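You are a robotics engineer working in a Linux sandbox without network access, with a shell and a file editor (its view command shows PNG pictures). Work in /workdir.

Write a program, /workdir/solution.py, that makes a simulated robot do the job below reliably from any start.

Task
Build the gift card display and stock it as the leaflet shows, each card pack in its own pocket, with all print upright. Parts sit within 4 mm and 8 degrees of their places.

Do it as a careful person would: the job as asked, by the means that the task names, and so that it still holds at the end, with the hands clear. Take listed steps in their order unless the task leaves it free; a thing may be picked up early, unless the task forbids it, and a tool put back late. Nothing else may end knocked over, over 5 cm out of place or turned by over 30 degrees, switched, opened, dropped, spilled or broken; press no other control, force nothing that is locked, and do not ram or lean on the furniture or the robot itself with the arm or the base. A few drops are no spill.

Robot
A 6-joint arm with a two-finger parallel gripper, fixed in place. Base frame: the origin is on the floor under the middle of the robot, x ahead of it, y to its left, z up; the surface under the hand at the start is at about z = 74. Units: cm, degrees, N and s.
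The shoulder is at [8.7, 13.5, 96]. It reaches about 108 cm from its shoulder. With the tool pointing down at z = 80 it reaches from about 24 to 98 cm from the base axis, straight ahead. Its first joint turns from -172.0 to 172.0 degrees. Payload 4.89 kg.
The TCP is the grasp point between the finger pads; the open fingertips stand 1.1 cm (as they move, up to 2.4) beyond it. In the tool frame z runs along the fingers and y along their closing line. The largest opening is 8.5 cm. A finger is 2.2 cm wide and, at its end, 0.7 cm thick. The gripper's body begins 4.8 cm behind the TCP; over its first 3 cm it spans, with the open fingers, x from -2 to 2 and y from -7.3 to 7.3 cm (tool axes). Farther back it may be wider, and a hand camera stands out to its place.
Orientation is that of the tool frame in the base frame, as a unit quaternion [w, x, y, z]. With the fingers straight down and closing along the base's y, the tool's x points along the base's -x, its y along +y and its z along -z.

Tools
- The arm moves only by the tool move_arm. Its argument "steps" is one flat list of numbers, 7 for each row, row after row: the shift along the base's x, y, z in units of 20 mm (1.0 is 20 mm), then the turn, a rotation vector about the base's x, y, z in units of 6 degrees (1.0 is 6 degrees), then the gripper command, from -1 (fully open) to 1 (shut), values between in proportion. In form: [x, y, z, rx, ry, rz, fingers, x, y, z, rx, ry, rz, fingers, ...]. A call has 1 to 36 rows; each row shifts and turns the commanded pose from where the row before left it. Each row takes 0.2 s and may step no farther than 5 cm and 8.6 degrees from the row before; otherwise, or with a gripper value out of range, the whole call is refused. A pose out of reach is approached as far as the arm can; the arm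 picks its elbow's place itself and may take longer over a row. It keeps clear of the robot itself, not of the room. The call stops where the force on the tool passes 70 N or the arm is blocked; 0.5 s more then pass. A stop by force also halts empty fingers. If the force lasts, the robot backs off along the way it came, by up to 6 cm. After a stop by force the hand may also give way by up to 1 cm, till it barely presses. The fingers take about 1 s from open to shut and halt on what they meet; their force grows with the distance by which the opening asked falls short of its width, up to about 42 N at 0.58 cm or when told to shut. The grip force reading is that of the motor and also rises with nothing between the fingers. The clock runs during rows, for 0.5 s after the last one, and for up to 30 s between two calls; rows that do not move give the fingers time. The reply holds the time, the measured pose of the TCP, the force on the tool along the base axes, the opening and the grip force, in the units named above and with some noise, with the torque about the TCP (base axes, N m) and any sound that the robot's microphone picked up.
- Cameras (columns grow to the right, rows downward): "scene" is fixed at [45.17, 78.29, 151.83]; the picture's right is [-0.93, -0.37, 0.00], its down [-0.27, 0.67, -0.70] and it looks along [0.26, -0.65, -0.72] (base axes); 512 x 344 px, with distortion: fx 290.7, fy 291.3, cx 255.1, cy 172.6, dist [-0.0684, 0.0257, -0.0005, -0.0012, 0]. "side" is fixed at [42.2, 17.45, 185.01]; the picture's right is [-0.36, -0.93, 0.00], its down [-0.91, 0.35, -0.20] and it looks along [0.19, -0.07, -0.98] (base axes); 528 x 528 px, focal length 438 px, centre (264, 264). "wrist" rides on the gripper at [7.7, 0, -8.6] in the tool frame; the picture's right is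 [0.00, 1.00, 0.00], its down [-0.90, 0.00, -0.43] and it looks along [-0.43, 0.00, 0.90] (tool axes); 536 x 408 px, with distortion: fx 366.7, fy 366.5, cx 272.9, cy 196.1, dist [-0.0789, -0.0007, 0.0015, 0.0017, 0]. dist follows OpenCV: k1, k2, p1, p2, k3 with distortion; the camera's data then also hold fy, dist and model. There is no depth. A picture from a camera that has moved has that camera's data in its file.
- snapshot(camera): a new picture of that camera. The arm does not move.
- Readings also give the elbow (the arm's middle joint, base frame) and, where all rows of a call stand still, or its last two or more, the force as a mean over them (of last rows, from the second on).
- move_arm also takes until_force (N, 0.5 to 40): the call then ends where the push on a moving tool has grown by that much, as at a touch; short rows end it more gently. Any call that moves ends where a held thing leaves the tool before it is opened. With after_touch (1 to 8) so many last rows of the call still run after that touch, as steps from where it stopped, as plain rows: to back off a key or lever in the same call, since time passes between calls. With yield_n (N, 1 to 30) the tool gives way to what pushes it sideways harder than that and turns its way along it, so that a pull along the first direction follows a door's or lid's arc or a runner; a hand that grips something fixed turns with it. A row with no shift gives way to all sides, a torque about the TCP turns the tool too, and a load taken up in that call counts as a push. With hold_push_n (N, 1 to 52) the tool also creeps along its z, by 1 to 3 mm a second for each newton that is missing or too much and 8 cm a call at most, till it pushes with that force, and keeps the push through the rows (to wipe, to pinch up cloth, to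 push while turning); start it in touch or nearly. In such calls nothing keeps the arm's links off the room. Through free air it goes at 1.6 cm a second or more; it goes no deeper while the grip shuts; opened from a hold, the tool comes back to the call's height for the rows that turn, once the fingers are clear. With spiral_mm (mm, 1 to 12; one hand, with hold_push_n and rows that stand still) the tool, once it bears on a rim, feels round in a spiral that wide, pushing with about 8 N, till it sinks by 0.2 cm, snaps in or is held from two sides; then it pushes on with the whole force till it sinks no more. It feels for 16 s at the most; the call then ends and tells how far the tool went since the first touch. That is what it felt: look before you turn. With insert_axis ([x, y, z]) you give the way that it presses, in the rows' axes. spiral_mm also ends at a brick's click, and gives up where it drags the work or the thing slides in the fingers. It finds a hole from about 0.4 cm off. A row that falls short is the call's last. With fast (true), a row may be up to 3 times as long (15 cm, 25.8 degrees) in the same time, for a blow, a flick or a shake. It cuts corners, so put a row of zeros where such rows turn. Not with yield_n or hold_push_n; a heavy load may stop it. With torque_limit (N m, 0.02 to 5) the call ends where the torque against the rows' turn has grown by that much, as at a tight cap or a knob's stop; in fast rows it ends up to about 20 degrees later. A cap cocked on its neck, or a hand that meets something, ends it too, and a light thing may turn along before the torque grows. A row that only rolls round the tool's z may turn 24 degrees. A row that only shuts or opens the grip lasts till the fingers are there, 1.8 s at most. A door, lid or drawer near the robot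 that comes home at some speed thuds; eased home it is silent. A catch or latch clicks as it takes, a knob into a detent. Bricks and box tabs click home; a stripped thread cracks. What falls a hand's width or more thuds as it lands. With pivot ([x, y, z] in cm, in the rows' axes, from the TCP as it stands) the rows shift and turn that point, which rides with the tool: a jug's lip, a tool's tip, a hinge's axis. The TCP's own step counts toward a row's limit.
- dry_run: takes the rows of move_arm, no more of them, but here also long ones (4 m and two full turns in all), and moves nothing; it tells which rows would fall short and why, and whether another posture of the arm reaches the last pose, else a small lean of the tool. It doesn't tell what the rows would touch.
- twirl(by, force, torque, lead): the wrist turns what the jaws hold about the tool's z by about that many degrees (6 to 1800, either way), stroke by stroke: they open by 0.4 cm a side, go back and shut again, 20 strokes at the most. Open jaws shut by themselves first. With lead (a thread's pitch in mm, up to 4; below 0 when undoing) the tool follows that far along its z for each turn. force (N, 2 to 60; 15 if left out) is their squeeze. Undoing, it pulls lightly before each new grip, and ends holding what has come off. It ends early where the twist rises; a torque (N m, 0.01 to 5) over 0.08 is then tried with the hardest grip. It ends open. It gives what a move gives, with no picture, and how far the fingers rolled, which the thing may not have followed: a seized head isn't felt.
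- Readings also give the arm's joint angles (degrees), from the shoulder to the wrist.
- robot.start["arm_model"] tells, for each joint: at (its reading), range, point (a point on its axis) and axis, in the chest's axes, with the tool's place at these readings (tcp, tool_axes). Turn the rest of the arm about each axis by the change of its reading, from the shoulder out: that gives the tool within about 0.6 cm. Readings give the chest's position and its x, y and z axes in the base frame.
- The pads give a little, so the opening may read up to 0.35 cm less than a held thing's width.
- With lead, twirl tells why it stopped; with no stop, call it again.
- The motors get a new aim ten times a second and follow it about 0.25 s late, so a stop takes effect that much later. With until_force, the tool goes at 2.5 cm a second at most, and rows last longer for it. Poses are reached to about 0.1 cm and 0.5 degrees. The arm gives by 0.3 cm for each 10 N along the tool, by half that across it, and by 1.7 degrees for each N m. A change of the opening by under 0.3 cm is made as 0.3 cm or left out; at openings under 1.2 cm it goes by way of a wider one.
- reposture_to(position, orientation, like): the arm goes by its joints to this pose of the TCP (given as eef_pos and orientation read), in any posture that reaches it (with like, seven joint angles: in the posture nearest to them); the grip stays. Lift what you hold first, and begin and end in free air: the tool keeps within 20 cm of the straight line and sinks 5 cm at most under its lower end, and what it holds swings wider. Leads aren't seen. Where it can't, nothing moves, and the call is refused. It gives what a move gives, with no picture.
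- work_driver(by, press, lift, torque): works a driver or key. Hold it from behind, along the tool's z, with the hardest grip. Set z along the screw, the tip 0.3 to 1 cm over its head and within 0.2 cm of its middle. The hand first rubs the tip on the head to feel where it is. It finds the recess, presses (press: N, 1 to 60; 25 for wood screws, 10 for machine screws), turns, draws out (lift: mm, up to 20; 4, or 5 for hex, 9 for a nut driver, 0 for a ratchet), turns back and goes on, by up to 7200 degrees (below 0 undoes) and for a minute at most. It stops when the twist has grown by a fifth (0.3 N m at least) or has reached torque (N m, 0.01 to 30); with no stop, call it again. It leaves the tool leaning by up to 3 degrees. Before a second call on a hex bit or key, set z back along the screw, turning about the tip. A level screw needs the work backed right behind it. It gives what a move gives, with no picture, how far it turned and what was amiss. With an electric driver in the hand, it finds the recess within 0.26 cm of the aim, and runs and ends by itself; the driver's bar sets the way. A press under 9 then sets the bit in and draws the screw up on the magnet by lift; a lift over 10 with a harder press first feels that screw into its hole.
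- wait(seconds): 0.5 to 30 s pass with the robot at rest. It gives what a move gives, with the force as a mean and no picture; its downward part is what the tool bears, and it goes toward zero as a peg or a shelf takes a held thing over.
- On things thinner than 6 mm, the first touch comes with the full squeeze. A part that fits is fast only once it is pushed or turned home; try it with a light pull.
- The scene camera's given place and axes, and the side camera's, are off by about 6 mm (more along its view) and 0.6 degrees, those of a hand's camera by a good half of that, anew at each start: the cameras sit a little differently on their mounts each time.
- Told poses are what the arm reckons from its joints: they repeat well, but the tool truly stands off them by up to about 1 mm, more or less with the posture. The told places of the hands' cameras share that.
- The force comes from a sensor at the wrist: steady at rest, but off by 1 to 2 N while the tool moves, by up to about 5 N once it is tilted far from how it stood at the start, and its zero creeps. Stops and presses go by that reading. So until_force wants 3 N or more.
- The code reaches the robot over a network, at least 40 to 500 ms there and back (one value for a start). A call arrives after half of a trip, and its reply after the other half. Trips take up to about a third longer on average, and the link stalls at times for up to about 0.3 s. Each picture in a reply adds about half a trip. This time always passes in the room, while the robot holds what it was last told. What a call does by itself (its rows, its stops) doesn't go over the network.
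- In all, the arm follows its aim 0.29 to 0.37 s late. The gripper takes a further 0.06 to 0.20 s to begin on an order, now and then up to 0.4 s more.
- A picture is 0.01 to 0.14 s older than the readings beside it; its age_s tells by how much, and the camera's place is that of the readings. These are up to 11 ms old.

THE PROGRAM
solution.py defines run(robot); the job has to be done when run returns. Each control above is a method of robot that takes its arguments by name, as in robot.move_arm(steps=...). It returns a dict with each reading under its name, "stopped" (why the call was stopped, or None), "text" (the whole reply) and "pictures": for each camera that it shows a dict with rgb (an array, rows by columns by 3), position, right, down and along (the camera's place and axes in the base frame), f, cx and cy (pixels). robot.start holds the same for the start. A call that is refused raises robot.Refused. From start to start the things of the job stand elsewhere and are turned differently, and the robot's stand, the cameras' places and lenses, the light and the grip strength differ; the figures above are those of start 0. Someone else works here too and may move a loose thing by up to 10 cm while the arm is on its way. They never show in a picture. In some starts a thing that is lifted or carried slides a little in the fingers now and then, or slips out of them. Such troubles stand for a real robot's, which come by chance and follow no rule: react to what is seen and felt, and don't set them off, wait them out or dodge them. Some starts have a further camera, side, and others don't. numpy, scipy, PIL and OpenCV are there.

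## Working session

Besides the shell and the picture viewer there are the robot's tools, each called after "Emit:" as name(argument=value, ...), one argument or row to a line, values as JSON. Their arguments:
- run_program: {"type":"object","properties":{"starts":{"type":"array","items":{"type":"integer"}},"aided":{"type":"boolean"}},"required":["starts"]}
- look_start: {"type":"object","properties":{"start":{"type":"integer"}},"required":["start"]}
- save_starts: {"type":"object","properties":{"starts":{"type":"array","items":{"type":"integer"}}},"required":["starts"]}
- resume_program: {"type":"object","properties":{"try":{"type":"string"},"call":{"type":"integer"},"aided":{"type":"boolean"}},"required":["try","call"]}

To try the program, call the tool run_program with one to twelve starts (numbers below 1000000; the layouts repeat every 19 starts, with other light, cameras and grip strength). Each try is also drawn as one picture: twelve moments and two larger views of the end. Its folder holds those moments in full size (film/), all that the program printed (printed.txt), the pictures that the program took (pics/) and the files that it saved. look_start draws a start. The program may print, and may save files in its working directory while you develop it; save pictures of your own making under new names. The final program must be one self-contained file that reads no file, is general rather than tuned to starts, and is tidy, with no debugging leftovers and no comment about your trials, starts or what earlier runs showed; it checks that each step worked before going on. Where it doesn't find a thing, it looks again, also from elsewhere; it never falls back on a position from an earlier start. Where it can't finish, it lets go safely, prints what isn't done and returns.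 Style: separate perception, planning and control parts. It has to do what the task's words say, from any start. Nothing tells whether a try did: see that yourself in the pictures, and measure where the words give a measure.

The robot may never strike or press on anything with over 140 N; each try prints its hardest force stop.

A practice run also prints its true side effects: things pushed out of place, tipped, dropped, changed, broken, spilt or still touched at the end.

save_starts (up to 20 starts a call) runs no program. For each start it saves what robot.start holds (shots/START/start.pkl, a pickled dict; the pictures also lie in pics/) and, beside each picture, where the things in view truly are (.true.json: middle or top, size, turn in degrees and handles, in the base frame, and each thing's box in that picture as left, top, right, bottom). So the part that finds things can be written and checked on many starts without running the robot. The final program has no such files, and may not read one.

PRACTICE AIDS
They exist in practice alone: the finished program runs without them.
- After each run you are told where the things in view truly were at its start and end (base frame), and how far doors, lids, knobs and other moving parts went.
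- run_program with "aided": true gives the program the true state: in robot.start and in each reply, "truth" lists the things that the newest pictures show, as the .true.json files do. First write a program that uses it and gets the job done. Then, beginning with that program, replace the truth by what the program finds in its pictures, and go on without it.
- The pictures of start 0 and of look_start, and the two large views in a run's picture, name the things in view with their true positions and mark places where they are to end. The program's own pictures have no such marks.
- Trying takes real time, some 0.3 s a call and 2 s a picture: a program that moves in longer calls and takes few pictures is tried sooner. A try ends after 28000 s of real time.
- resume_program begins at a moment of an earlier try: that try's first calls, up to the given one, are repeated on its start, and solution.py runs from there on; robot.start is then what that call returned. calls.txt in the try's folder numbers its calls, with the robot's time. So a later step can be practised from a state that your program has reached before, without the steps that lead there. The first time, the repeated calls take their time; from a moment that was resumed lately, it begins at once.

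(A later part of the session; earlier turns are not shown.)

Emit:
run_program(
  starts=[100,101,102,103,104,105,106,107,108,109],
)

```text
start 100: the program ran to its end; ended at 733 s after 346 calls; force stops 0; side effects: none; picture: runs/019_start100/film.png
truly, at the start (base frame, cm): stepped side middle [62.7, -21.9, 81.9], turned -104.0 degrees; stepped side middle [67.6, -23.1, 81.9], turned -104.0 degrees; card shelf middle [48.9, 38.4, 75.6], turned -113.0 degrees; card shelf middle [59.0, 32.9, 75.6], turned -92.0 degrees; card shelf middle [65.6, 35.3, 75.6], turned -97.0 degrees; green card pack middle [48.1, -32.6, 76.7], turned 155.0 degrees; red card pack middle [48.0, 10.6, 76.7], turned -50.0 degrees; purple card pack middle [58.8, -42.2, 76.7], turned 61.0 degrees; pink card pack middle [75.7, -35.9, 76.7], turned -61.0 degrees; orange card pack middle [67.6, -43.2, 76.7], turned -136.0 degrees; blue card pack middle [45.0, -6.9, 76.7], turned 107.0 degrees; orange strip middle [72.1, 33.7, 76.8], turned -92.0 degrees; header sign middle [76.4, 33.6, 79.8], turned -92.0 degrees; display base middle [62.5, 2.0, 75.3], turned -90.0 degrees; leaflet middle [84.2, -7.0, 87.3], turned -92.0 degrees; sign rack middle [74.3, 33.7, 75.0], turned -92.0 degrees
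truly, at the end (base frame, cm): stepped side middle [63.3, 12.1, 82.1], turned 0.0 degrees; stepped side middle [63.3, -8.1, 82.1], turned 0.0 degrees; card shelf middle [57.8, 2.0, 78.8], turned 90.0 degrees; card shelf middle [62.6, 2.1, 82.0], turned -90.0 degrees; card shelf middle [67.4, 1.9, 85.2], turned 90.0 degrees; green card pack middle [57.8, 6.8, 81.1], turned 90.0 degrees; red card pack middle [57.8, -2.8, 81.1], turned -90.0 degrees; purple card pack middle [62.6, 7.0, 84.3], turned -90.0 degrees; pink card pack middle [62.6, -2.7, 84.3], turned -91.0 degrees; orange card pack middle [67.4, 6.8, 87.5], turned 90.0 degrees; blue card pack middle [67.3, -2.8, 87.5], turned 90.0 degrees; orange strip middle [54.1, 2.0, 77.0], turned -90.0 degrees; header sign middle [70.1, 1.9, 91.5], turned -90.0 degrees; display base middle [62.5, 2.0, 75.3], turned -90.0 degrees; side rack middle [65.1, -22.5, 75.0], turned -104.0 degrees; leaflet middle [84.2, -7.0, 87.3], turned -92.0 degrees
0 troubles; The display is built and stocked.

start 101: the program ran to its end; ended at 726 s after 363 calls; force stops 0; side effects: none; picture: runs/019_start101/film.png
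truly, at the start (base frame, cm): stepped side middle [75.0, -34.3, 81.9], turned -98.0 degrees; stepped side middle [79.9, -34.9, 81.9], turned -98.0 degrees; card shelf middle [57.7, 26.0, 75.6], turned 93.0 degrees; card shelf middle [66.1, 17.7, 75.6], turned -89.0 degrees; card shelf middle [71.7, 20.6, 75.6], turned -90.0 degrees; green card pack middle [89.8, -48.3, 76.7], turned -141.0 degrees; red card pack middle [72.3, -53.9, 76.7], turned -169.0 degrees; purple card pack middle [46.9, -0.7, 76.7], turned -137.0 degrees; pink card pack middle [38.8, -18.5, 76.7], turned 17.0 degrees; orange card pack middle [63.1, -37.7, 76.7], turned -15.0 degrees; blue card pack middle [52.5, -38.1, 76.7], turned -166.0 degrees; orange strip middle [79.1, 19.3, 76.8], turned -78.0 degrees; header sign middle [83.3, 20.2, 79.8], turned -78.0 degrees; side rack middle [77.4, -34.6, 75.0], turned -98.0 degrees; display base middle [67.5, -8.0, 75.3], turned -90.0 degrees
truly, at the end (base frame, cm): stepped side middle [68.3, 2.1, 82.1], turned 0.0 degrees; stepped side middle [68.3, -18.1, 82.1], turned 0.0 degrees; card shelf middle [62.8, -8.0, 78.8], turned 90.0 degrees; card shelf middle [67.6, -8.1, 82.0], turned -90.0 degrees; card shelf middle [72.4, -8.0, 85.2], turned 90.0 degrees; green card pack middle [62.8, -3.1, 81.1], turned 90.0 degrees; red card pack middle [62.9, -12.9, 81.1], turned -90.0 degrees; purple card pack middle [67.6, -3.3, 84.3], turned -89.0 degrees; pink card pack middle [67.7, -13.0, 84.3], turned -90.0 degrees; orange card pack middle [72.4, -3.2, 87.5], turned -90.0 degrees; blue card pack middle [72.3, -12.9, 87.5], turned -90.0 degrees; orange strip middle [59.1, -8.0, 77.0], turned -90.0 degrees; header sign middle [75.1, -7.9,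 91.5], turned -90.0 degrees; display base middle [67.5, -8.0, 75.3], turned -90.0 degrees; side rack middle [77.4, -34.6, 75.0], turned -98.0 degrees; leaflet middle [93.9, -15.0, 87.3], turned -90.0 degrees
0 troubles; The display is built and stocked.

start 102: the program ran to its end; ended at 708 s after 357 calls; force stops 0; side effects: none; picture: runs/019_start102/film.png
truly, at the start (base frame, cm): stepped side middle [69.5, -30.6, 81.9], turned -110.0 degrees; stepped side middle [74.2, -32.3, 81.9], turned -110.0 degrees; card shelf middle [43.5, 9.5, 75.6], turned -60.0 degrees; card shelf middle [55.7, 23.7, 75.6], turned -88.0 degrees; card shelf middle [67.9, 27.1, 75.6], turned -95.0 degrees; green card pack middle [85.8, -35.1, 76.7], turned -112.0 degrees; red card pack middle [78.0, -12.4, 76.7], turned 87.0 degrees; purple card pack middle [53.2, -39.1, 76.7], turned -146.0 degrees; pink card pack middle [68.7, -46.1, 76.7], turned 22.0 degrees; orange card pack middle [76.0, 0.5, 76.7], turned 84.0 degrees; blue card pack middle [57.0, -28.4, 76.7], turned 33.0 degrees; orange strip middle [74.6, 18.4, 76.8], turned -91.0 degrees; header sign middle [78.9, 18.4, 79.8], turned -91.0 degrees; sign rack middle [76.9, 18.4, 75.0], turned -91.0 degrees; display base middle [62.5, -3.0, 75.3], turned -90.0 degrees
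truly, at the end (base frame, cm): stepped side middle [63.3, 7.1, 82.1], turned 0.0 degrees; stepped side middle [63.3, -13.1, 82.1], turned 0.0 degrees; card shelf middle [57.8, -3.1, 78.8], turned -90.0 degrees; card shelf middle [62.6, -3.1, 82.0], turned -90.0 degrees; card shelf middle [67.4, -2.9, 85.2], turned -90.0 degrees; green card pack middle [57.8, 1.7, 81.1], turned 90.0 degrees; red card pack middle [57.8, -7.9, 81.1], turned -90.0 degrees; purple card pack middle [62.6, 1.8, 84.3], turned 90.0 degrees; pink card pack middle [62.6, -8.0, 84.3], turned -90.0 degrees; orange card pack middle [67.3, 1.9, 87.5], turned -90.0 degrees; blue card pack middle [67.4, -7.8, 87.5], turned -90.0 degrees; orange strip middle [54.1, -3.0, 77.0], turned -90.0 degrees; header sign middle [69.9, -3.0, 91.5], turned -90.0 degrees; display base middle [62.5, -3.0, 75.3], turned -90.0 degrees; sign rack middle [76.9, 18.4, 75.0], turned -91.0 degrees; side rack middle [71.9, -31.4, 75.0], turned -110.0 degrees
0 troubles; The display is built and stocked.

start 103: the program ran to its end; ended at 719 s after 342 calls; force stops 0; side effects: none; picture: runs/019_start103/film.png
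truly, at the start (base frame, cm): stepped side middle [67.0, -38.8, 81.9], turned -97.0 degrees; stepped side middle [72.0, -39.4, 81.9], turned -97.0 degrees; card shelf middle [38.0, 9.1, 75.6], turned 73.0 degrees; card shelf middle [53.2, 23.5, 75.6], turned -89.0 degrees; card shelf middle [58.6, 24.2, 75.6], turned 87.0 degrees; green card pack middle [60.6, -45.9, 76.7], turned -70.0 degrees; red card pack middle [87.7, -33.9, 76.7], turned -8.0 degrees; purple card pack middle [56.6, -27.3, 76.7], turned 4.0 degrees; pink card pack middle [58.4, -34.0, 76.7], turned 23.0 degrees; orange card pack middle [44.0, -43.4, 76.7], turned -29.0 degrees; blue card pack middle [35.2, -19.9, 76.7], turned 63.0 degrees; orange strip middle [71.2, 24.4, 76.8], turned -95.0 degrees; header sign middle [75.5, 24.0, 79.8], turned -95.0 degrees; display base middle [57.5, -8.0, 75.3], turned -90.0 degrees; side rack middle [69.5, -39.1, 75.0], turned -97.0 degrees; leaflet middle [90.1, -9.2, 87.3], turned -87.0 degrees
truly, at the end (base frame, cm): stepped side middle [58.3, 2.1, 82.1], turned 0.0 degrees; stepped side middle [58.3, -18.1, 82.1], turned 0.0 degrees; card shelf middle [52.8, -8.1, 78.8], turned -90.0 degrees; card shelf middle [57.6, -8.1, 82.0], turned -90.0 degrees; card shelf middle [62.4, -8.1, 85.2], turned -90.0 degrees; green card pack middle [52.8, -3.2, 81.1], turned -90.0 degrees; red card pack middle [52.8, -13.0, 81.1], turned 90.0 degrees; purple card pack middle [57.6, -3.3, 84.3], turned 90.0 degrees; pink card pack middle [57.6, -12.9, 84.3], turned -90.0 degrees; orange card pack middle [62.4, -3.3, 87.5], turned -90.0 degrees; blue card pack middle [62.4, -12.9, 87.5], turned -90.0 degrees; orange strip middle [49.1, -8.0, 77.0], turned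 -90.0 degrees; header sign middle [65.1, -8.0, 91.5], turned -90.0 degrees; display base middle [57.5, -8.0, 75.3], turned -90.0 degrees
0 troubles; The display is built and stocked.

start 104: the program ran to its end; ended at 747 s after 386 calls; force stops 0; side effects: none; picture: runs/019_start104/film.png
truly, at the start (base frame, cm): stepped side middle [86.3, -27.2, 81.9], turned -126.0 degrees; stepped side middle [90.4, -30.2, 81.9], turned -126.0 degrees; card shelf middle [61.4, 34.7, 75.6], turned -119.0 degrees; card shelf middle [74.1, 31.3, 75.6], turned -94.0 degrees; card shelf middle [53.1, 12.5, 75.6], turned 171.0 degrees; green card pack middle [86.9, -47.2, 76.7], turned -142.0 degrees; red card pack middle [56.9, -32.4, 76.7], turned -173.0 degrees; purple card pack middle [92.1, -13.0, 76.7], turned -113.0 degrees; pink card pack middle [59.9, -23.8, 76.7], turned 146.0 degrees; orange card pack middle [95.4, 0.1, 76.7], turned -77.0 degrees; blue card pack middle [69.3, -34.6, 76.7], turned 172.0 degrees; orange strip middle [82.5, 24.5, 76.8], turned -97.0 degrees; header sign middle [86.8, 23.9, 79.8], turned -97.0 degrees; display base middle [77.5, -3.0, 75.3], turned -90.0 degrees; side rack middle [88.3, -28.7, 75.0], turned -126.0 degrees
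truly, at the end (base frame, cm): stepped side middle [78.3, 7.1, 82.1], turned 0.0 degrees; stepped side middle [78.3, -13.1, 82.1], turned 0.0 degrees; card shelf middle [77.6, -2.9, 82.0], turned -90.0 degrees; card shelf middle [82.4, -3.1, 85.2], turned 90.0 degrees; card shelf middle [72.8, -3.1, 78.8], turned 90.0 degrees; green card pack middle [72.8, 1.7, 81.1], turned -90.0 degrees; red card pack middle [72.8, -8.0, 81.1], turned -90.0 degrees; purple card pack middle [77.6, 1.9, 84.3], turned 90.0 degrees; pink card pack middle [77.6, -7.8, 84.3], turned -90.0 degrees; orange card pack middle [82.4, 1.7, 87.5], turned -90.0 degrees; blue card pack middle [82.4, -7.9, 87.5], turned -90.0 degrees; orange strip middle [69.2, -3.0, 77.0], turned -90.0 degrees; header sign middle [85.1, -2.9, 91.5], turned -90.0 degrees; display base middle [77.5, -3.0, 75.3], turned -90.0 degrees; sign rack middle [84.9, 24.1, 75.0], turned -98.0 degrees; side rack middle [88.4, -28.7, 75.0], turned -126.0 degrees
0 troubles; The display is built and stocked.

start 105: the program ran to its end; ended at 792 s after 348 calls; force stops 0; side effects: none; picture: runs/019_start105/film.png
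truly, at the start (base frame, cm): stepped side middle [76.4, -32.1, 81.9], turned -94.0 degrees; stepped side middle [81.4, -32.5, 81.9], turned -94.0 degrees; card shelf middle [49.2, 15.2, 75.6], turned -110.0 degrees; card shelf middle [63.1, 25.7, 75.6], turned -104.0 degrees; card shelf middle [72.3, 25.0, 75.6], turned -85.0 degrees; green card pack middle [76.5, -20.3, 76.7], turned 166.0 degrees; red card pack middle [66.0, -21.4, 76.7], turned -154.0 degrees; purple card pack middle [54.4, -39.7, 76.7], turned -53.0 degrees; pink card pack middle [65.3, -32.4, 76.7], turned 92.0 degrees; orange card pack middle [79.5, -47.0, 76.7], turned 123.0 degrees; blue card pack middle [54.1, -23.4, 76.7], turned 110.0 degrees; orange strip middle [79.2, 28.8, 76.8], turned -96.0 degrees; header sign middle [83.5, 28.4, 79.8], turned -96.0 degrees; display base middle [67.5, -3.0, 75.3], turned -90.0 degrees; sign rack middle [81.4, 28.6, 75.0], turned -96.0 degrees; leaflet middle [95.8, -8.9, 87.3], turned -91.0 degrees
truly, at the end (base frame, cm): stepped side middle [68.3, 7.1, 82.1], turned 0.0 degrees; stepped side middle [68.3, -13.1, 82.1], turned 0.0 degrees; card shelf middle [62.8, -3.0, 78.8], turned -90.0 degrees; card shelf middle [67.6, -3.0, 82.0], turned -90.0 degrees; card shelf middle [72.4, -3.1, 85.2], turned -90.0 degrees; green card pack middle [62.8, 1.7, 81.1], turned -90.0 degrees; red card pack middle [62.9, -7.9, 81.1], turned -90.0 degrees; purple card pack middle [67.6, 1.7, 84.3], turned 90.0 degrees; pink card pack middle [67.5, -7.9, 84.3], turned -90.0 degrees; orange card pack middle [72.5, 1.8, 87.5], turned 90.0 degrees; blue card pack middle [72.4, -8.0, 87.5], turned -90.0 degrees; orange strip middle [59.1, -3.0, 77.0], turned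 -90.0 degrees; header sign middle [75.1, -3.0, 91.5], turned -90.0 degrees; display base middle [67.5, -3.0, 75.3], turned -90.0 degrees
0 troubles; The display is built and stocked.

start 106: the program ran to its end; ended at 690 s after 371 calls; force stops 0; side effects: none; picture: runs/019_start106/film.png
truly, at the start (base frame, cm): stepped side middle [75.7, -30.2, 81.9], turned -115.0 degrees; stepped side middle [80.3, -32.3, 81.9], turned -115.0 degrees; card shelf middle [47.2, 3.8, 75.6], turned 100.0 degrees; card shelf middle [59.2, 26.5, 75.6], turned -102.0 degrees; card shelf middle [68.3, 30.1, 75.6], turned -83.0 degrees; green card pack middle [68.5, -33.7, 76.7], turned 97.0 degrees; red card pack middle [59.1, -38.0, 76.7], turned -166.0 degrees; purple card pack middle [54.1, -21.0, 76.7], turned 0.0 degrees; pink card pack middle [41.7, -31.0, 76.7], turned 52.0 degrees; orange card pack middle [93.9, -32.6, 76.7], turned 35.0 degrees; blue card pack middle [68.8, -19.5, 76.7], turned 12.0 degrees; orange strip middle [79.0, 26.9, 76.8], turned -76.0 degrees; header sign middle [83.2, 27.9, 79.8], turned -76.0 degrees; display base middle [67.5, -3.0, 75.3], turned -90.0 degrees; leaflet middle [99.4, -3.1, 87.3], turned -94.0 degrees
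truly, at the end (base frame, cm): stepped side middle [68.3, 7.1, 82.1], turned 0.0 degrees; stepped side middle [68.3, -13.1, 82.1], turned 0.0 degrees; card shelf middle [62.8, -3.1, 78.8], turned 90.0 degrees; card shelf middle [67.6, -3.1, 82.0], turned 90.0 degrees; card shelf middle [72.3, -3.0, 85.2], turned -90.0 degrees; green card pack middle [62.8, 1.8, 81.1], turned 90.0 degrees; red card pack middle [62.9, -7.8, 81.1], turned 90.0 degrees; purple card pack middle [67.6, 1.8, 84.3], turned -90.0 degrees; pink card pack middle [67.5, -7.8, 84.3], turned -90.0 degrees; orange card pack middle [72.3, 1.7, 87.5], turned 90.0 degrees; blue card pack middle [72.3, -7.9, 87.5], turned -90.0 degrees; orange strip middle [59.1, -3.0, 77.0], turned -90.0 degrees; header sign middle [75.1, -2.9, 91.5], turned -90.0 degrees; display base middle [67.5, -3.0, 75.3], turned -90.0 degrees
1 troubles; The display is built and stocked.

start 107: the program ran to its end; ended at 708 s after 359 calls; force stops 0; side effects: none; picture: runs/019_start107/film.png
truly, at the start (base frame, cm): stepped side middle [89.7, -25.4, 81.9], turned -94.0 degrees; stepped side middle [94.6, -25.7, 81.9], turned -94.0 degrees; card shelf middle [55.8, 19.3, 75.6], turned -70.0 degrees; card shelf middle [72.6, 28.7, 75.6], turned -84.0 degrees; card shelf middle [81.6, 30.9, 75.6], turned -88.0 degrees; green card pack middle [73.3, -29.3, 76.7], turned -40.0 degrees; red card pack middle [55.3, -35.1, 76.7], turned -72.0 degrees; purple card pack middle [93.9, -8.0, 76.7], turned 64.0 degrees; pink card pack middle [65.8, -30.2, 76.7], turned -97.0 degrees; orange card pack middle [76.1, -22.4, 76.7], turned -177.0 degrees; blue card pack middle [56.6, -16.9, 76.7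], turned 19.0 degrees; orange strip middle [89.6, 33.6, 76.8], turned -89.0 degrees; header sign middle [94.0, 33.7, 79.8], turned -89.0 degrees
truly, at the end (base frame, cm): stepped side middle [78.3, 12.1, 82.1], turned 0.0 degrees; stepped side middle [78.3, -8.1, 82.1], turned 0.0 degrees; card shelf middle [72.8, 2.1, 78.8], turned 90.0 degrees; card shelf middle [77.5, 2.1, 82.0], turned 90.0 degrees; card shelf middle [82.3, 1.9, 85.2], turned -90.0 degrees; green card pack middle [72.8, 7.0, 81.1], turned -90.0 degrees; red card pack middle [72.8, -2.7, 81.1], turned -89.0 degrees; purple card pack middle [77.5, 7.0, 84.3], turned -90.0 degrees; pink card pack middle [77.5, -2.7, 84.3], turned 90.0 degrees; orange card pack middle [82.3, 6.7, 87.5], turned 90.0 degrees; blue card pack middle [82.4, -2.9, 87.5], turned -90.0 degrees; orange strip middle [69.1, 2.0, 77.0], turned -90.0 degrees; header sign middle [85.2, 2.0, 91.5], turned -90.0 degrees; display base middle [77.5, 2.0, 75.3], turned -90.0 degrees
1 troubles; The display is built and stocked.

start 108: the program ran to its end; ended at 665 s after 375 calls; force stops 0; side effects: none; picture: runs/019_start108/film.png
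truly, at the start (base frame, cm): stepped side middle [86.4, -21.1, 81.9], turned -94.0 degrees; stepped side middle [91.3, -21.5, 81.9], turned -94.0 degrees; card shelf middle [54.3, 31.4, 75.6], turned -156.0 degrees; card shelf middle [69.5, 45.5, 75.6], turned -85.0 degrees; card shelf middle [77.2, 36.1, 75.6], turned -84.0 degrees; green card pack middle [77.4, -18.0, 76.7], turned -106.0 degrees; red card pack middle [49.5, 0.5, 76.7], turned -95.0 degrees; purple card pack middle [59.7, 1.5, 76.7], turned 98.0 degrees; pink card pack middle [77.8, -10.4, 76.7], turned 179.0 degrees; orange card pack middle [93.2, -36.6, 76.7], turned -141.0 degrees; blue card pack middle [70.1, -25.7, 76.7], turned -15.0 degrees; orange strip middle [88.2, 35.9, 76.8], turned -101.0 degrees; header sign middle [92.4, 35.1, 79.8], turned -101.0 degrees
truly, at the end (base frame, cm): stepped side middle [78.3, 17.1, 82.1], turned 0.0 degrees; stepped side middle [78.3, -3.1, 82.1], turned 0.0 degrees; card shelf middle [72.8, 6.9, 78.8], turned 90.0 degrees; card shelf middle [77.6, 7.0, 82.0], turned -90.0 degrees; card shelf middle [82.4, 7.0, 85.2], turned -90.0 degrees; green card pack middle [72.8, 11.8, 81.1], turned 90.0 degrees; red card pack middle [72.9, 2.1, 81.1], turned 90.0 degrees; purple card pack middle [77.6, 11.8, 84.3], turned 90.0 degrees; pink card pack middle [77.6, 2.2, 84.3], turned 89.0 degrees; orange card pack middle [82.4, 11.8, 87.5], turned -90.0 degrees; blue card pack middle [82.4, 2.2, 87.5], turned -90.0 degrees; orange strip middle [69.1, 7.0, 77.0], turned -90.0 degrees; header sign middle [84.9, 6.9, 91.5], turned -90.0 degrees; display base middle [77.5, 7.0, 75.3], turned -90.0 degrees
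0 troubles; The display is built and stocked.

start 109: the program ran to its end; ended at 813 s after 437 calls; force stops 0; side effects: none; picture: runs/019_start109/film.png
truly, at the start (base frame, cm): stepped side middle [80.0, -36.2, 81.9], turned -64.0 degrees; stepped side middle [84.5, -33.9, 81.9], turned -64.0 degrees; card shelf middle [44.8, 11.4, 75.6], turned -123.0 degrees; card shelf middle [64.6, 28.9, 75.6], turned -69.0 degrees; card shelf middle [87.8, 1.8, 75.6], turned 91.0 degrees; green card pack middle [41.8, -28.6, 76.7], turned 46.0 degrees; red card pack middle [56.8, -22.5, 76.7], turned -111.0 degrees; purple card pack middle [42.3, -11.2, 76.7], turned -60.0 degrees; pink card pack middle [70.5, -47.0, 76.7], turned -84.0 degrees; orange card pack middle [70.2, -23.8, 76.7], turned 98.0 degrees; blue card pack middle [59.0, -45.4, 76.7], turned 87.0 degrees; orange strip middle [82.7, 28.6, 76.8], turned -89.0 degrees; header sign middle [87.0, 28.7, 79.8], turned -89.0 degrees; display base middle [67.5, -3.0, 75.3], turned -90.0 degrees
truly, at the end (base frame, cm): stepped side middle [68.3, 7.1, 82.1], turned 0.0 degrees; stepped side middle [68.3, -13.1, 82.1], turned 0.0 degrees; card shelf middle [62.8, -3.1, 78.8], turned 90.0 degrees; card shelf middle [67.6, -3.0, 82.0], turned 90.0 degrees; card shelf middle [72.4, -3.1, 85.2], turned 90.0 degrees; green card pack middle [62.8, 1.8, 81.1], turned -90.0 degrees; red card pack middle [62.8, -7.9, 81.1], turned 90.0 degrees; purple card pack middle [67.6, 1.9, 84.3], turned -90.0 degrees; pink card pack middle [67.6, -7.8, 84.3], turned 90.0 degrees; orange card pack middle [72.3, 1.8, 87.5], turned 90.0 degrees; blue card pack middle [72.4, -8.0, 87.5],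 turned 90.0 degrees; orange strip middle [59.1, -3.0, 77.0], turned -90.0 degrees; header sign middle [75.0, -3.0, 91.5], turned -90.0 degrees; display base middle [67.5, -3.0, 75.3], turned -90.0 degrees
2 troubles; The display is built and stocked.
```

```bash
cd /workdir/dev; cat ev.sh; for s in 106 107 109; do echo == $s; grep -E "PRINT" ../runs/019_start$s/log.txt; done; ls ../runs/019_start109 ../runs/019_start109/film
```

```text
#!/bin/bash
# ev.sh run [first last] : the events of a run
grep -E "^PRINT|^plan:|^find:|^face_print|^route|^  #" /workdir/runs/$1/log.txt | awk '/^  #/{n=$1;next}{print n,$0}' | awk '!/find:/ || substr($1,2)>30' | sed -E 's/ \([0-9.]+s\)//; s/; the commanded pose is now the measured one//; s/Looking again, as //; s/ +/ /g; s/\[ /[/g; s/ open .*//; s/ pack//g; s/ of [0-9]+ n/ n/; s/(\.[0-9])[0-9]( |\])/\1\2/g' | cut -c1-130 | sed -n "${2:-1},${3:-999}p"
== 106
PRINT Looking again, as the shelf has moved.
PRINT The display is built and stocked.
== 107
PRINT Looking again, as the shelf has moved.
PRINT The display is built and stocked.
== 109
PRINT Looking again, as the arm stopped on its way: stopped in row 5: the held thing left the tool; the commanded pose is now the measured one.
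PRINT Looking again, as the hand has no room at the strip.
PRINT The display is built and stocked.
../runs/019_start109:
calls.txt
film
film.png
log.txt
pics
printed.txt
rec.pkl
solution.py

../runs/019_start109/film:
00_0s.png
01_27s.png
02_82s.png
03_125s.png
04_158s.png
05_202s.png
06_253s.png
07_315s.png
08_392s.png
09_552s.png
10_688s.png
11_813s.png
```

View /workdir/runs/019_start109/film.png

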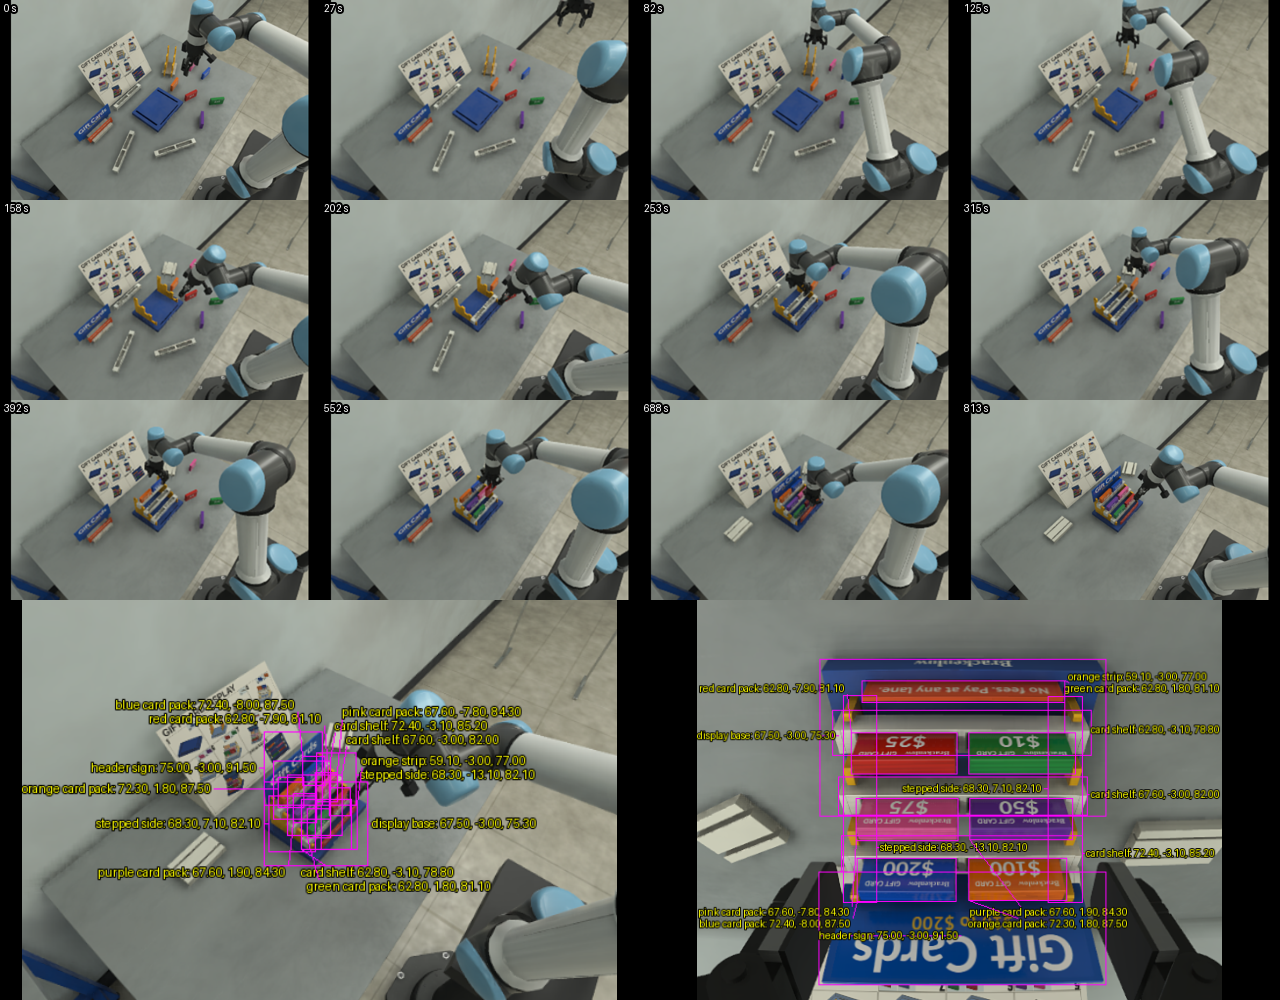

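```bash
cd /workdir/dev; ./ev.sh 019_start109 | tail -22; cat seg.sh; grep -n "no room" ../runs/019_start109/log.txt
```

```text
#26 plan: side -> left side tilt 0 tips [-1.6 0. -7.9 0. 0. 0. ] roll 0
#50 plan: side -> right side tilt 0 tips [-1.6 0. -7.9 0. 0. 0. ] roll 0
#72 plan: shelf -> shelf 1 tilt 0 tips [-0. 0. -1.2 -0. -0. -180. ] roll 0
#94 plan: shelf -> shelf 2 tilt 0 tips [-0. 0. -1.2 0. 0. 0. ] roll 0
#122 plan: shelf -> shelf 3 tilt 0 tips [-0. 0. -1.2 0. 0. 0. ] roll 0
#148 plan: orange -> orange tilt 0 tips [-0. 0. -3.8 0. 0. 0. ] roll 0
#170 plan: blue -> blue tilt 0 tips [-0. 0. -3.8 0. 0. 0. ] roll 0
#199 plan: purple -> purple tilt 0 tips [-0. 0. -3.8 -0. -0. -180. ] roll 0
#229 plan: pink -> pink tilt 0 tips [-0. 0. -3.8 -0. -0. -180. ] roll 0
#254 plan: green -> green tilt 0 tips [-0. 0. -3.8 0. 0. 0. ] roll 0
#276 plan: red -> red tilt 0 tips [-0. 0. -3.8 -0. -0. -180. ] roll 0
#303 plan: header -> header tilt 3 tips [5.2 0. -7.6 0. 0. 0. ] roll 0
#313 PRINT the arm stopped on its way: stopped in row 5: the held thing left the tool.
#324 find: header at [87.6 29.3 79.8] up [-0. -0.0 1. ] sup 0.8 weak 0.8 n17
#324 plan: header -> header tilt 4 tips [-5.2 0. -7.6 -0. -0. -180. ] roll 0
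#348 plan: strip -> strip tilt 2 tips [-2. 0. -3.7 -0. -0. -180. ] roll 0
#383 PRINT the hand has no room at the strip.
#407 plan: strip -> strip tilt 2 tips [2. 0. -3.7 0. 0. 0. ] roll 0
#437 PRINT The display is built and stocked.
#!/bin/bash
# seg.sh run from to [exclude] : compact log between two call numbers
awk -v a=$2 -v b=$3 '/^  #/{n=substr($1,2)+0} n>=a && n<=b' /workdir/runs/$1/log.txt | grep -v -E "snap|${4:-register}" | sed -E 's/ T=\[[^]]*\]//; s/ \([0-9.]+s\)//; s/; the commanded pose is now the measured one//; s/: the force on the tool changed by as much as was asked/ FORCE/; s/ g=[0-9.]+//; s/ t=[0-9.]+//; s/move_arm //; s/ +/ /g; s/\[ /[/g; s/-0\. /0 /g; s/ 0\. / 0 /g' | cut -c1-140
684:plan_drop TROUBLE the hand has no room at the strip
685:put TROUBLE the hand has no room at the strip
686:PRINT Looking again, as the hand has no room at the strip.
```

```bash
cd /workdir/dev; ./seg.sh 019_start109 348 437 zzz | cut -c1-170
```

```text
register: True [-0.05 -0.03 0 -0.05 0.01 -0.07] sup 0.81 weak 0.81 of 766 n1
find_at: == header [0. 0.1 0.07 1.24 -0.12 0 ] sup 0.84 weak 0.89 of 30 n1
plan: strip -> strip tilt 2 tips [-2. 0 -3.7 0 0 -180. ] roll 0 open 2.4 back 2.0 lift 2.3
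 #349 23r p=[82.53, 26.6, 86.73] F=[-0.2, 0.2, 0.5] w=8.52 
refit: strip True [0.11 0 0.02 -0.67 0.02 0.46] sup 0.86 weak 0.77 of 53 n1
 #351 2r p=[82.52, 26.6, 86.74] F=[-0.1, 0.4, 0.3] w=2.36 
 #352 11r 8 p=[82.79, 26.39, 82.81] F=[0.5, 0.7, 0.1] w=2.36 
refit: strip True [-0.06 0.03 0 0.51 0 -0.03] sup 0.89 weak 0.60 of 48 n1
 #354 5r 8 p=[82.84, 26.51, 80.84] F=[-0.3, 0.2, 0.3] w=2.36 
 #355 2r p=[82.83, 26.51, 80.83] F=[0.0, 0.2, 0.2] w=0.4 
 #356 7r p=[82.8, 26.52, 83.1] F=[-0.2, 0.9, -0.8] w=0.4 
hold_in: strip True [0.05 0.03 0 0.38 -0.03 -0.03] sup 0.84 weak 0.85 of 34 n8
take: hold [1.94 -0.03 -6.2 0.57 0.59 179.97]
plan_drop: hover 2.4 rel 1.3 open 1.3 back 2.0
 #358 36r p=[59.16, -4.93, 85.64] F=[-0.8, 0.2, 0.1] w=0.4 
hold_in: strip True [-0.05 -0.02 -0.06 -0.01 -0.01 -0.01] sup 0.84 weak 0.47 of 34 n8
register: True [0.01 -0.03 0 0.03 0.03 -0.05] sup 0.66 weak 0.68 of 237 n1
measure: part-seat [-0.16 0.03 4.58 0.03 0.02 0.05]
plan_drop: hover 2.4 rel 1.3 open 1.3 back 2.0
 #360 4r 8 p=[59.04, -5.09, 83.73] F=[0.7, 0.6, 0.5] w=0.4 
 #361 1r 8 p=[59.18, -5.09, 83.6] F=[-0.4, 0.6, 0.1] w=0.4 
 #362 1r 8 p=[59.03, -5.1, 83.75] F=[0.1, 1.4, 0.4] w=0.4 
 #363 1r 8 p=[59.11, -5.02, 83.61] F=[0.4, 0.8, 0.4] w=0.4 
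 #364 1r 8 p=[59.09, -5.16, 83.73] F=[-0.1, 1.0, -0.1] w=0.4 
hold_in: strip True [0. -0.01 0 -0.01 0 -0.01] sup 0.84 weak 0.51 of 34 n8
register: True [-0.01 0 -0.04 0.02 0.01 0.06] sup 0.63 weak 0.64 of 202 n1
measure: part-seat [0.07 -0.03 2.68 -0.03 0.01 -0.02]
 #366 1r 8 p=[59.2, -5.1, 83.38] F=[0.2, 0.4, -0.4] w=0.4 
 #367 1r 8 p=[59.06, -5.09, 83.49] F=[0.2, 1.0, -0.5] w=0.4 
 #368 4r 15 p=[59.12, -5.01, 82.63] F=[-0.6, 3.1, 8.0] w=0.4 
hold_in: strip True [0 0 0.01 0 -0.01 0 ] sup 0.89 weak 0.90 of 20 n8
register: True [0 -0.02 0 -0.01 0.04 0.19] sup 0.65 weak 0.63 of 175 n1
measure: part-seat [-0.03 0.02 1.58 0.09 -0.71 -0.3 ]
 #370 3r p=[59.12, -5.0, 82.42] F=[-0.9, 3.8, 12.4] w=0.4 
 #371 3r p=[59.12, -5.0, 82.42] F=[-0.2, -1.1, 4.9] w=0.4 
 #372 1r 15 p=[59.12, -5.0, 82.42] F=[-0.1, -1.0, 5.1] w=0.4 
hold_in: strip True [-0.07 0 -0.01 0 -0.01 -0.01] sup 0.87 weak 0.87 of 21 n8
register: True [0.01 0.01 -0.01 0 0.05 -0.04] sup 0.64 weak 0.62 of 166 n1
measure: part-seat [-0.12 0.02 1.38 0.16 -0.58 -0.24]
 #374 3r p=[59.14, -4.99, 82.42] F=[-2.0, -0.4, 14.8] w=0.4 
 #375 3r p=[59.07, -4.98, 82.42] F=[1.2, -1.0, 6.6] w=0.4 
 #376 1r 15 p=[59.09, -4.98, 82.42] F=[-0.8, -0.7, 9.9] w=0.4 
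hold_in: strip True [0 0 0.01 0 -0.01 -0.01] sup 0.86 weak 0.85 of 21 n8
register: True [-0.04 0 0.01 0.02 0.04 -0.04] sup 0.62 weak 0.59 of 165 n1
measure: part-seat [-0.14 -0.02 1.4 0.17 -0.52 -0.26]
 #378 3r p=[59.1, -4.97, 82.42] F=[-0.9, -2.2, 16.7] w=0.4 
 #379 3r p=[59.06, -4.93, 82.41] F=[0.5, -2.1, 9.0] w=0.4 
 #380 1r 15 p=[59.06, -4.93, 82.41] F=[0.4, 1.5, 11.8] w=0.4 
hold_in: strip True [0.68 0.02 -0.07 0.03 -8.19 0.08] sup 0.73 weak 0.54 of 49 n80
register: True [0.01 0 0.04 0.01 0.03 0.02] sup 0.70 weak 0.66 of 161 n1
measure: part-seat [0.48 0 1.3 0.3 -8.67 -0.18]
 #382 9r p=[58.93, -4.87, 85.33] F=[-0.6, 0.2, 0.0] w=0.4 
hold_in: strip True [-1.24 -0.02 1.01 -0.03 16.92 -0.14] sup 0.82 weak 0.73 of 32 n80
register: True [0. 0.03 0 0.01 -0.02 -0.12] sup 0.70 weak 0.66 of 224 n1
measure: part-seat [-1.01 -0.2 5.04 -0.06 8.54 -0.08]
plan_drop TROUBLE the hand has no room at the strip
put TROUBLE the hand has no room at the strip
PRINT Looking again, as the hand has no room at the strip.
 #384 2r p=[58.93, -4.87, 85.33] F=[-0.3, 0.3, 0.1] w=0.4 
plan_drop: hover 1.9 rel 0.0 open 2.0 back 2.5
 #385 27r p=[82.88, 26.65, 110.83] F=[-0.8, 0.7, 0.3] w=0.4 
 #386 12r p=[82.95, 26.42, 84.99] F=[-0.3, -4.1, 8.4] w=0.4 
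hold_in: strip True [-0.04 0.02 -0.24 0.01 0.03 0.02] sup 0.87 weak 0.91 of 32 n8
measure: part-seat [0.11 0.28 4.25 0.43 0.27 -0.14]
plan_drop: hover 1.9 rel 0.0 open 2.0 back 2.0
 #388 8r 8 p=[82.78, 26.75, 82.42] F=[-1.4, 0.8, 0.2] w=0.4 
 #389 4r 8 p=[82.93, 26.53, 82.84] F=[-0.1, 1.0, -0.3] w=0.4 
hold_in: strip True [0 0 0 -0.01 0 0.01] sup 0.76 weak 0.10 of 33 n8
measure: part-seat [0. 0.09 2.14 -0.16 0.18 0.01]
 #391 1r 8 p=[82.83, 26.46, 82.64] F=[0.0, 0.7, -0.3] w=0.4 
 #392 1r 8 p=[82.83, 26.62, 82.6] F=[0.4, 0.7, 0.2] w=0.4 
 #393 1r 8 p=[82.9, 26.54, 82.6] F=[-0.5, 0.9, 0.1] w=0.4 
 #394 7r 6 p=[82.89, 26.57, 81.43] F=[-0.4, 0.4, -0.4] w=0.4 stopped in row 7 FORCE; the commanded pose now lies on the row's line, as far a
hold_in: strip True [0.57 -0.02 -0.9 0 -7.29 0.03] sup 0.82 weak 0.53 of 28 n80
measure: part-seat [0.52 0.07 -0.13 0.13 -6.95 0.04]
 #396 2r p=[82.91, 26.53, 81.43] F=[-0.5, 0.3, 0.3] w=2.0 
 #397 4r 12 p=[82.8, 26.84, 83.44] F=[0.2, 0.7, -1.2] w=2.0 
put: ok
 #398 1r p=[82.81, 26.82, 83.42] F=[0.0, 0.8, -1.0] w=2.0 
 #399 2r p=[82.81, 26.82, 83.42] F=[0.3, 0.8, -0.9] w=8.52 
 #400 27r p=[53.53, -2.99, 97.87] F=[-0.6, 1.1, 0.0] w=8.52 
register: True [-0.01 0.04 -0.01 0 -0.06 0.12] sup 0.82 weak 0.79 of 729 n1
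 #402 18r p=[83.99, 16.95, 104.76] F=[-0.5, 0.0, -0.4] w=8.52 
 #404 13r p=[72.0, 24.45, 104.8] F=[0.1, 0.0, 0.0] w=8.52 
 #406 13r p=[76.24, 38.06, 104.77] F=[-0.3, 0.2, 0.1] w=8.52 
refit: rack True [-0.01 0.16 0.05 0.02 0 0.11] sup 0.91 weak 0.90 of 232 n1
plan: strip -> strip tilt 2 tips [2. 0 -3.7 0 0. 0 ] roll 0 open 2.4 back 2.0 lift 2.3
 #408 9r p=[82.5, 30.45, 86.77] F=[-0.3, 1.2, -0.1] w=8.52 
refit: strip True [0.5 0.05 0 -0.78 -0.01 -0.15] sup 0.87 weak 0.84 of 51 n1
 #410 2r p=[82.5, 30.45, 86.77] F=[-0.4, 1.0, 0.0] w=2.4 
 #411 12r 8 p=[82.79, 30.03, 82.79] F=[-0.3, 1.2, 0.5] w=2.4 
refit: strip True [0.04 -0.06 0.01 -0.55 0 0.25] sup 0.70 weak 0.71 of 48 n1
 #413 4r 8 p=[82.79, 30.04, 80.75] F=[-0.1, 0.9, 0.4] w=2.4 
 #414 2r p=[82.79, 30.05, 80.86] F=[0.2, 0.6, 0.6] w=0.4 
 #415 7r p=[82.8, 30.03, 83.1] F=[-0.5, 1.3, -1.2] w=0.4 
hold_in: strip True [-0.01 -0.01 0 -0.25 0 -0.08] sup 0.89 weak 0.92 of 34 n8
take: hold [2.05 -0.01 -6.21 -0.25 0 -0.08]
plan_drop: hover 2.4 rel 1.3 open 1.3 back 2.0
 #417 36r p=[59.09, -1.09, 85.58] F=[-0.1, 1.3, 0.1] w=0.4 
hold_in: strip True [0 -0.01 0 -0.02 0.04 0.01] sup 0.86 weak 0.89 of 34 n8
register: True [0.02 0 -0.03 -0.04 -0.04 -0.2 ] sup 0.66 weak 0.64 of 229 n1
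measure: part-seat [0.08 -0.08 4.6 -0.1 -0.09 0.06]
plan_drop: hover 2.4 rel 1.3 open 1.3 back 2.0
 #419 4r 8 p=[59.18, -1.01, 83.56] F=[-0.2, 0.8, 0.7] w=0.4 
 #420 1r 8 p=[59.1, -0.93, 83.57] F=[-0.2, 0.8, 0.8] w=0.4 
 #421 1r 8 p=[59.16, -1.02, 83.66] F=[0.2, 0.6, -0.1] w=0.4 
hold_in: strip True [0 -0.01 0 -0.02 0.03 0.01] sup 0.89 weak 0.93 of 34 n8
register: True [0.01 -0.02 0.01 -0.03 -0.02 -0.1 ] sup 0.67 weak 0.66 of 189 n1
measure: part-seat [0.02 0 2.68 -0.08 -0.04 0.18]
 #423 1r 8 p=[59.09, -0.95, 83.43] F=[0.5, 0.7, 0.2] w=0.4 
 #424 4r 15 p=[59.12, -0.93, 82.26] F=[-0.7, 0.7, 0.2] w=0.4 
hold_in: strip True [0 0 0. 0 0 0.01] sup 0.83 weak 0.89 of 21 n8
register: True [0. -0.04 0.05 0 -0.04 -0.07] sup 0.71 weak 0.73 of 151 n1
measure: part-seat [-0.04 -0.01 1.22 -0.11 0.01 0.23]
 #426 2r p=[59.13, -0.93, 82.28] F=[-0.6, 0.5, 0.6] w=1.28 
 #427 5r 12 p=[59.1, -0.94, 84.28] F=[-0.2, 1.1, -0.8] w=1.28 
put: ok
 #428 10r p=[59.06, -0.95, 99.15] F=[0.2, 1.1, 0.0] w=1.28 
 #429 2r p=[59.06, -0.95, 99.14] F=[-0.1, 1.3, -0.1] w=8.48 
 #430 17r p=[49.5, -3.07, 97.84] F=[-1.6, 1.0, 0.2] w=8.48 
register: True [-0.01 0.05 -0.03 0.01 0 0.28] sup 0.81 weak 0.78 of 694 n1
find_at: == strip [-0.01 -0.04 0.11 0.03 -0.1 0.11] sup 0.87 weak 0.89 of 50 n1
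 #432 9r p=[56.13, -11.02, 100.85] F=[-1.7, 1.1, -0.7] w=8.48 
 #434 15r p=[56.14, 4.99, 100.87] F=[-1.2, 1.1, -0.5] w=8.48 
 #436 9r p=[53.61, -3.07, 100.86] F=[-2.1, 1.8, -0.6] w=8.48 
register: True [-0.01 0 -0.01 -0.11 -0.01 -0.02] sup 0.80 weak 0.78 of 2473 n1
find_at: == orange pack [-0.1 0.32 0.07 3.99 0.01 0.21] sup 0.90 weak 0.86 of 144 n1
find_at: == blue pack [0.05 0.28 0.06 3.58 -0.05 -0.01] sup 0.88 weak 0.82 of 144 n1
find_at: == purple pack [-0.12 0.2 0 2.28 -0.07 0.08] sup 0.92 weak 0.88 of 147 n1
find_at: == pink pack [-0.01 0.2 0.05 2.73 -0.15 0.02] sup 0.89 weak 0.83 of 149 n1
find_at: == green pack [-0.09 0.12 0.01 2. -0.14 0.03] sup 0.87 weak 0.83 of 147 n1
find_at: == red pack [-0.03 0.17 0.03 2.33 -0.15 0.3 ] sup 0.88 weak 0.81 of 147 n1
find_at: == header [0.01 0.08 0.05 0.67 -0.08 0.05] sup 0.69 weak 0.78 of 170 n1
find_at: == strip [0 -0.02 0.05 -0.01 0.21 0.29] sup 0.91 weak 0.84 of 149 n1
PRINT The display is built and stocked.
```

```bash
cd /workdir/dev; cat t26.py; cat rl.py; awk '/^  #/{n=substr($1,2)+0} n>=366 && n<=383' ../runs/019_start109/log.txt | grep move_arm | sed -E 's/ t=[0-9.]+//'
```

```text
from rl import *
ims=[]
for a in sys.argv[1:]:
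    r,n=a.split(':'); n=int(n); R=Run(r)
    f=next(f for f in R.fits if f[0]==n and f[1] in('hold','refit')); pic=R.pic(n); oth=things(f[4])
    was=thing(f[2],f[7]); t=R.true(n,f[2],was.middle); print(a,f[2],was.middle,was.heights,t and {k:t[k] for k in('centre','foot_top_z','yaw')})
    ims.append(draw(pic,[was],oth,sc=1.5 if len(sys.argv)>2 else 2) if 0 else draw(pic,[was],oth))
tile([cv2.resize(i,None,fx=0.7,fy=0.7,interpolation=cv2.INTER_AREA) for i in ims],2)
from lib import *
import json,os
from PIL import Image
NM={'side':'stepped side','shelf':'card shelf','strip':'orange strip','header':'header sign','base':'display base','leaflet':'leaflet'}
def shape_of(n,pose=None): return {'side':SIDE,'shelf':SHELF,'strip':STRIP,'header':HEADER,'base':BASE,'leaflet':LEAFLET,'rack':SIDE_RACK}.get(n,PACK)
def colour_of(n): return {'side':'yellow','shelf':'white','strip':'coral','header':'blue','base':'blue','leaflet':'white','rack':'white'}.get(n,n.split()[0])
def thing(n,p): return Thing(n,shape_of(n),colour_of(n),p)
def things(L):
    out=[thing(n,p) for n,p in L]
    for t in out:
        if t.name=='rack' and t.pose[1,3]>0: t.shape=SIGN_RACK
    return out
def tool(r):
    w,x,y,z=r['orientation']; return frame(r['eef_pos'],Rotation.from_quat([x,y,z,w]).as_rotvec(degrees=True))
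class Run:
    def __init__(s,name):
        s.dir=f'/workdir/runs/{name}'; s.calls=[None]; s.fits=[]
        with open(s.dir+'/rec.pkl','rb') as f:
            while True:
                try: x=pickle.load(f)
                except Exception: break
                if x[0]=='start': s.start=x[1]
                elif x[0]=='call': s.calls.append(x[1:])
                else: s.fits.append(x[1:])
        s.cam=WristCamera()
        if s.fits: s.cam.error,s.cam.mount,s.cam.calibrated=s.fits[-1][5],s.fits[-1][6],True
    def reading(s,n): return next(c[2] for c in s.calls[n:0:-1] if c[0]!='snapshot')
    def pic(s,n):
        f=sorted(glob.glob(f'{s.dir}/pics/*_wrist.json'),key=lambda f:int(os.path.basename(f).split('_')[0]))[len(s.snaps(1,n))]
        d=json.load(open(f)); d['rgb']=np.array(Image.open(f[:-4]+'png').convert('RGB'))
        p=Picture(d,s.cam,s.reading(n)['width']); assert np.linalg.norm(p.tool[:3,3]-s.reading(n)['eef_pos'])<0.7,(f,n)
        return p
    def snaps(s,a,b): return [n for n in range(a,b+1) if s.calls[n][0]=='snapshot']
    def true(s,n,name,near):
        tn=NM.get(name,name.replace(' pack',' card pack'))
        tr=[t for t in s.calls[n][2].get('truth') or [] if t['name']==tn]
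        return min(tr,key=lambda t:np.linalg.norm(t['centre']-near)) if tr else None
if __name__=='__main__':
    lim=float(sys.argv[2])
    for d in sorted(glob.glob(f'/workdir/runs/{sys.argv[1]}*')):
        R=Run(os.path.basename(d)); out=[]
        for n,kind,name,pose,oth,ce,mo,was in R.fits:
            if pose is None or name=='leaflet': continue
            th=thing(name,pose); t=R.true(n,name,th.middle)
            if t is None: continue
            e=(t['centre']-th.middle)@pose[:3,:3]
            if np.abs(e).max()>lim and np.abs(e).max()<15: out.append(f"{n}{kind[0]}:{name[:5]}{np.round(e,1)}".replace(' ',''))
        print(d[-7:],len(out),*out[:9])
  #366 move_arm 1r 8 p=[59.2, -5.1, 83.38] F=[0.2, 0.4, -0.4] T=[-0.08, 0.04, 0.02] w=0.4 g=38.5 
  #367 move_arm 1r 8 p=[59.06, -5.09, 83.49] F=[0.2, 1.0, -0.5] T=[-0.14, -0.11, -0.05] w=0.4 g=39.0 
  #368 move_arm 4r 15 p=[59.12, -5.01, 82.63] F=[-0.6, 3.1, 8.0] T=[-0.41, -0.03, -0.05] w=0.4 g=38.8 
  #370 move_arm 3r  p=[59.12, -5.0, 82.42] F=[-0.9, 3.8, 12.4] T=[-0.32, -0.06, -0.04] w=0.4 g=39.1 
  #371 move_arm 3r  p=[59.12, -5.0, 82.42] F=[-0.2, -1.1, 4.9] T=[-0.19, -0.11, -0.02] w=0.4 g=39.1 
  #372 move_arm 1r 15 p=[59.12, -5.0, 82.42] F=[-0.1, -1.0, 5.1] T=[-0.21, -0.08, -0.02] w=0.4 g=39.1 
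  #374 move_arm 3r  p=[59.14, -4.99, 82.42] F=[-2.0, -0.4, 14.8] T=[-0.17, -0.01, -0.03] w=0.4 g=38.5 
  #375 move_arm 3r  p=[59.07, -4.98, 82.42] F=[1.2, -1.0, 6.6] T=[-0.22, -0.16, -0.05] w=0.4 g=38.5 
  #376 move_arm 1r 15 p=[59.09, -4.98, 82.42] F=[-0.8, -0.7, 9.9] T=[-0.25, -0.05, -0.04] w=0.4 g=38.9 
  #378 move_arm 3r  p=[59.1, -4.97, 82.42] F=[-0.9, -2.2, 16.7] T=[-0.15, 0.0, -0.05] w=0.4 g=39.0 
  #379 move_arm 3r  p=[59.06, -4.93, 82.41] F=[0.5, -2.1, 9.0] T=[-0.28, -0.09, -0.06] w=0.4 g=38.9 
  #380 move_arm 1r 15 p=[59.06, -4.93, 82.41] F=[0.4, 1.5, 11.8] T=[-0.34, -0.05, -0.08] w=0.4 g=38.8 
  #382 move_arm 9r  p=[58.93, -4.87, 85.33] F=[-0.6, 0.2, 0.0] T=[-0.05, -0.07, 0.0] w=0.4 g=39.2 
```

```bash
cd /workdir/dev; OMP_NUM_THREADS=1 python t26.py 019_start109:365 019_start109:377 019_start109:381 019_start109:383; ls -la /workdir/view/a.png
```

```text
019_start109:365 strip [59.048 -3.122 79.757] (np.float64(3.4396592642727057), np.float64(8.074660226615933)) None
019_start109:377 strip [59.031 -2.88  78.467] (np.float64(2.124810891516617), np.float64(6.808842564900317)) None
019_start109:381 strip [59.024 -2.841 78.479] (np.float64(2.1446592584925384), np.float64(6.812827821700893)) None
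019_start109:383 strip [58.901 -3.082 81.306] (np.float64(3.8262055177371224), np.float64(10.786100573928891)) None
-rw-r--r-- 1 agent agent 2170854 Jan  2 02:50 /workdir/view/a.png
```

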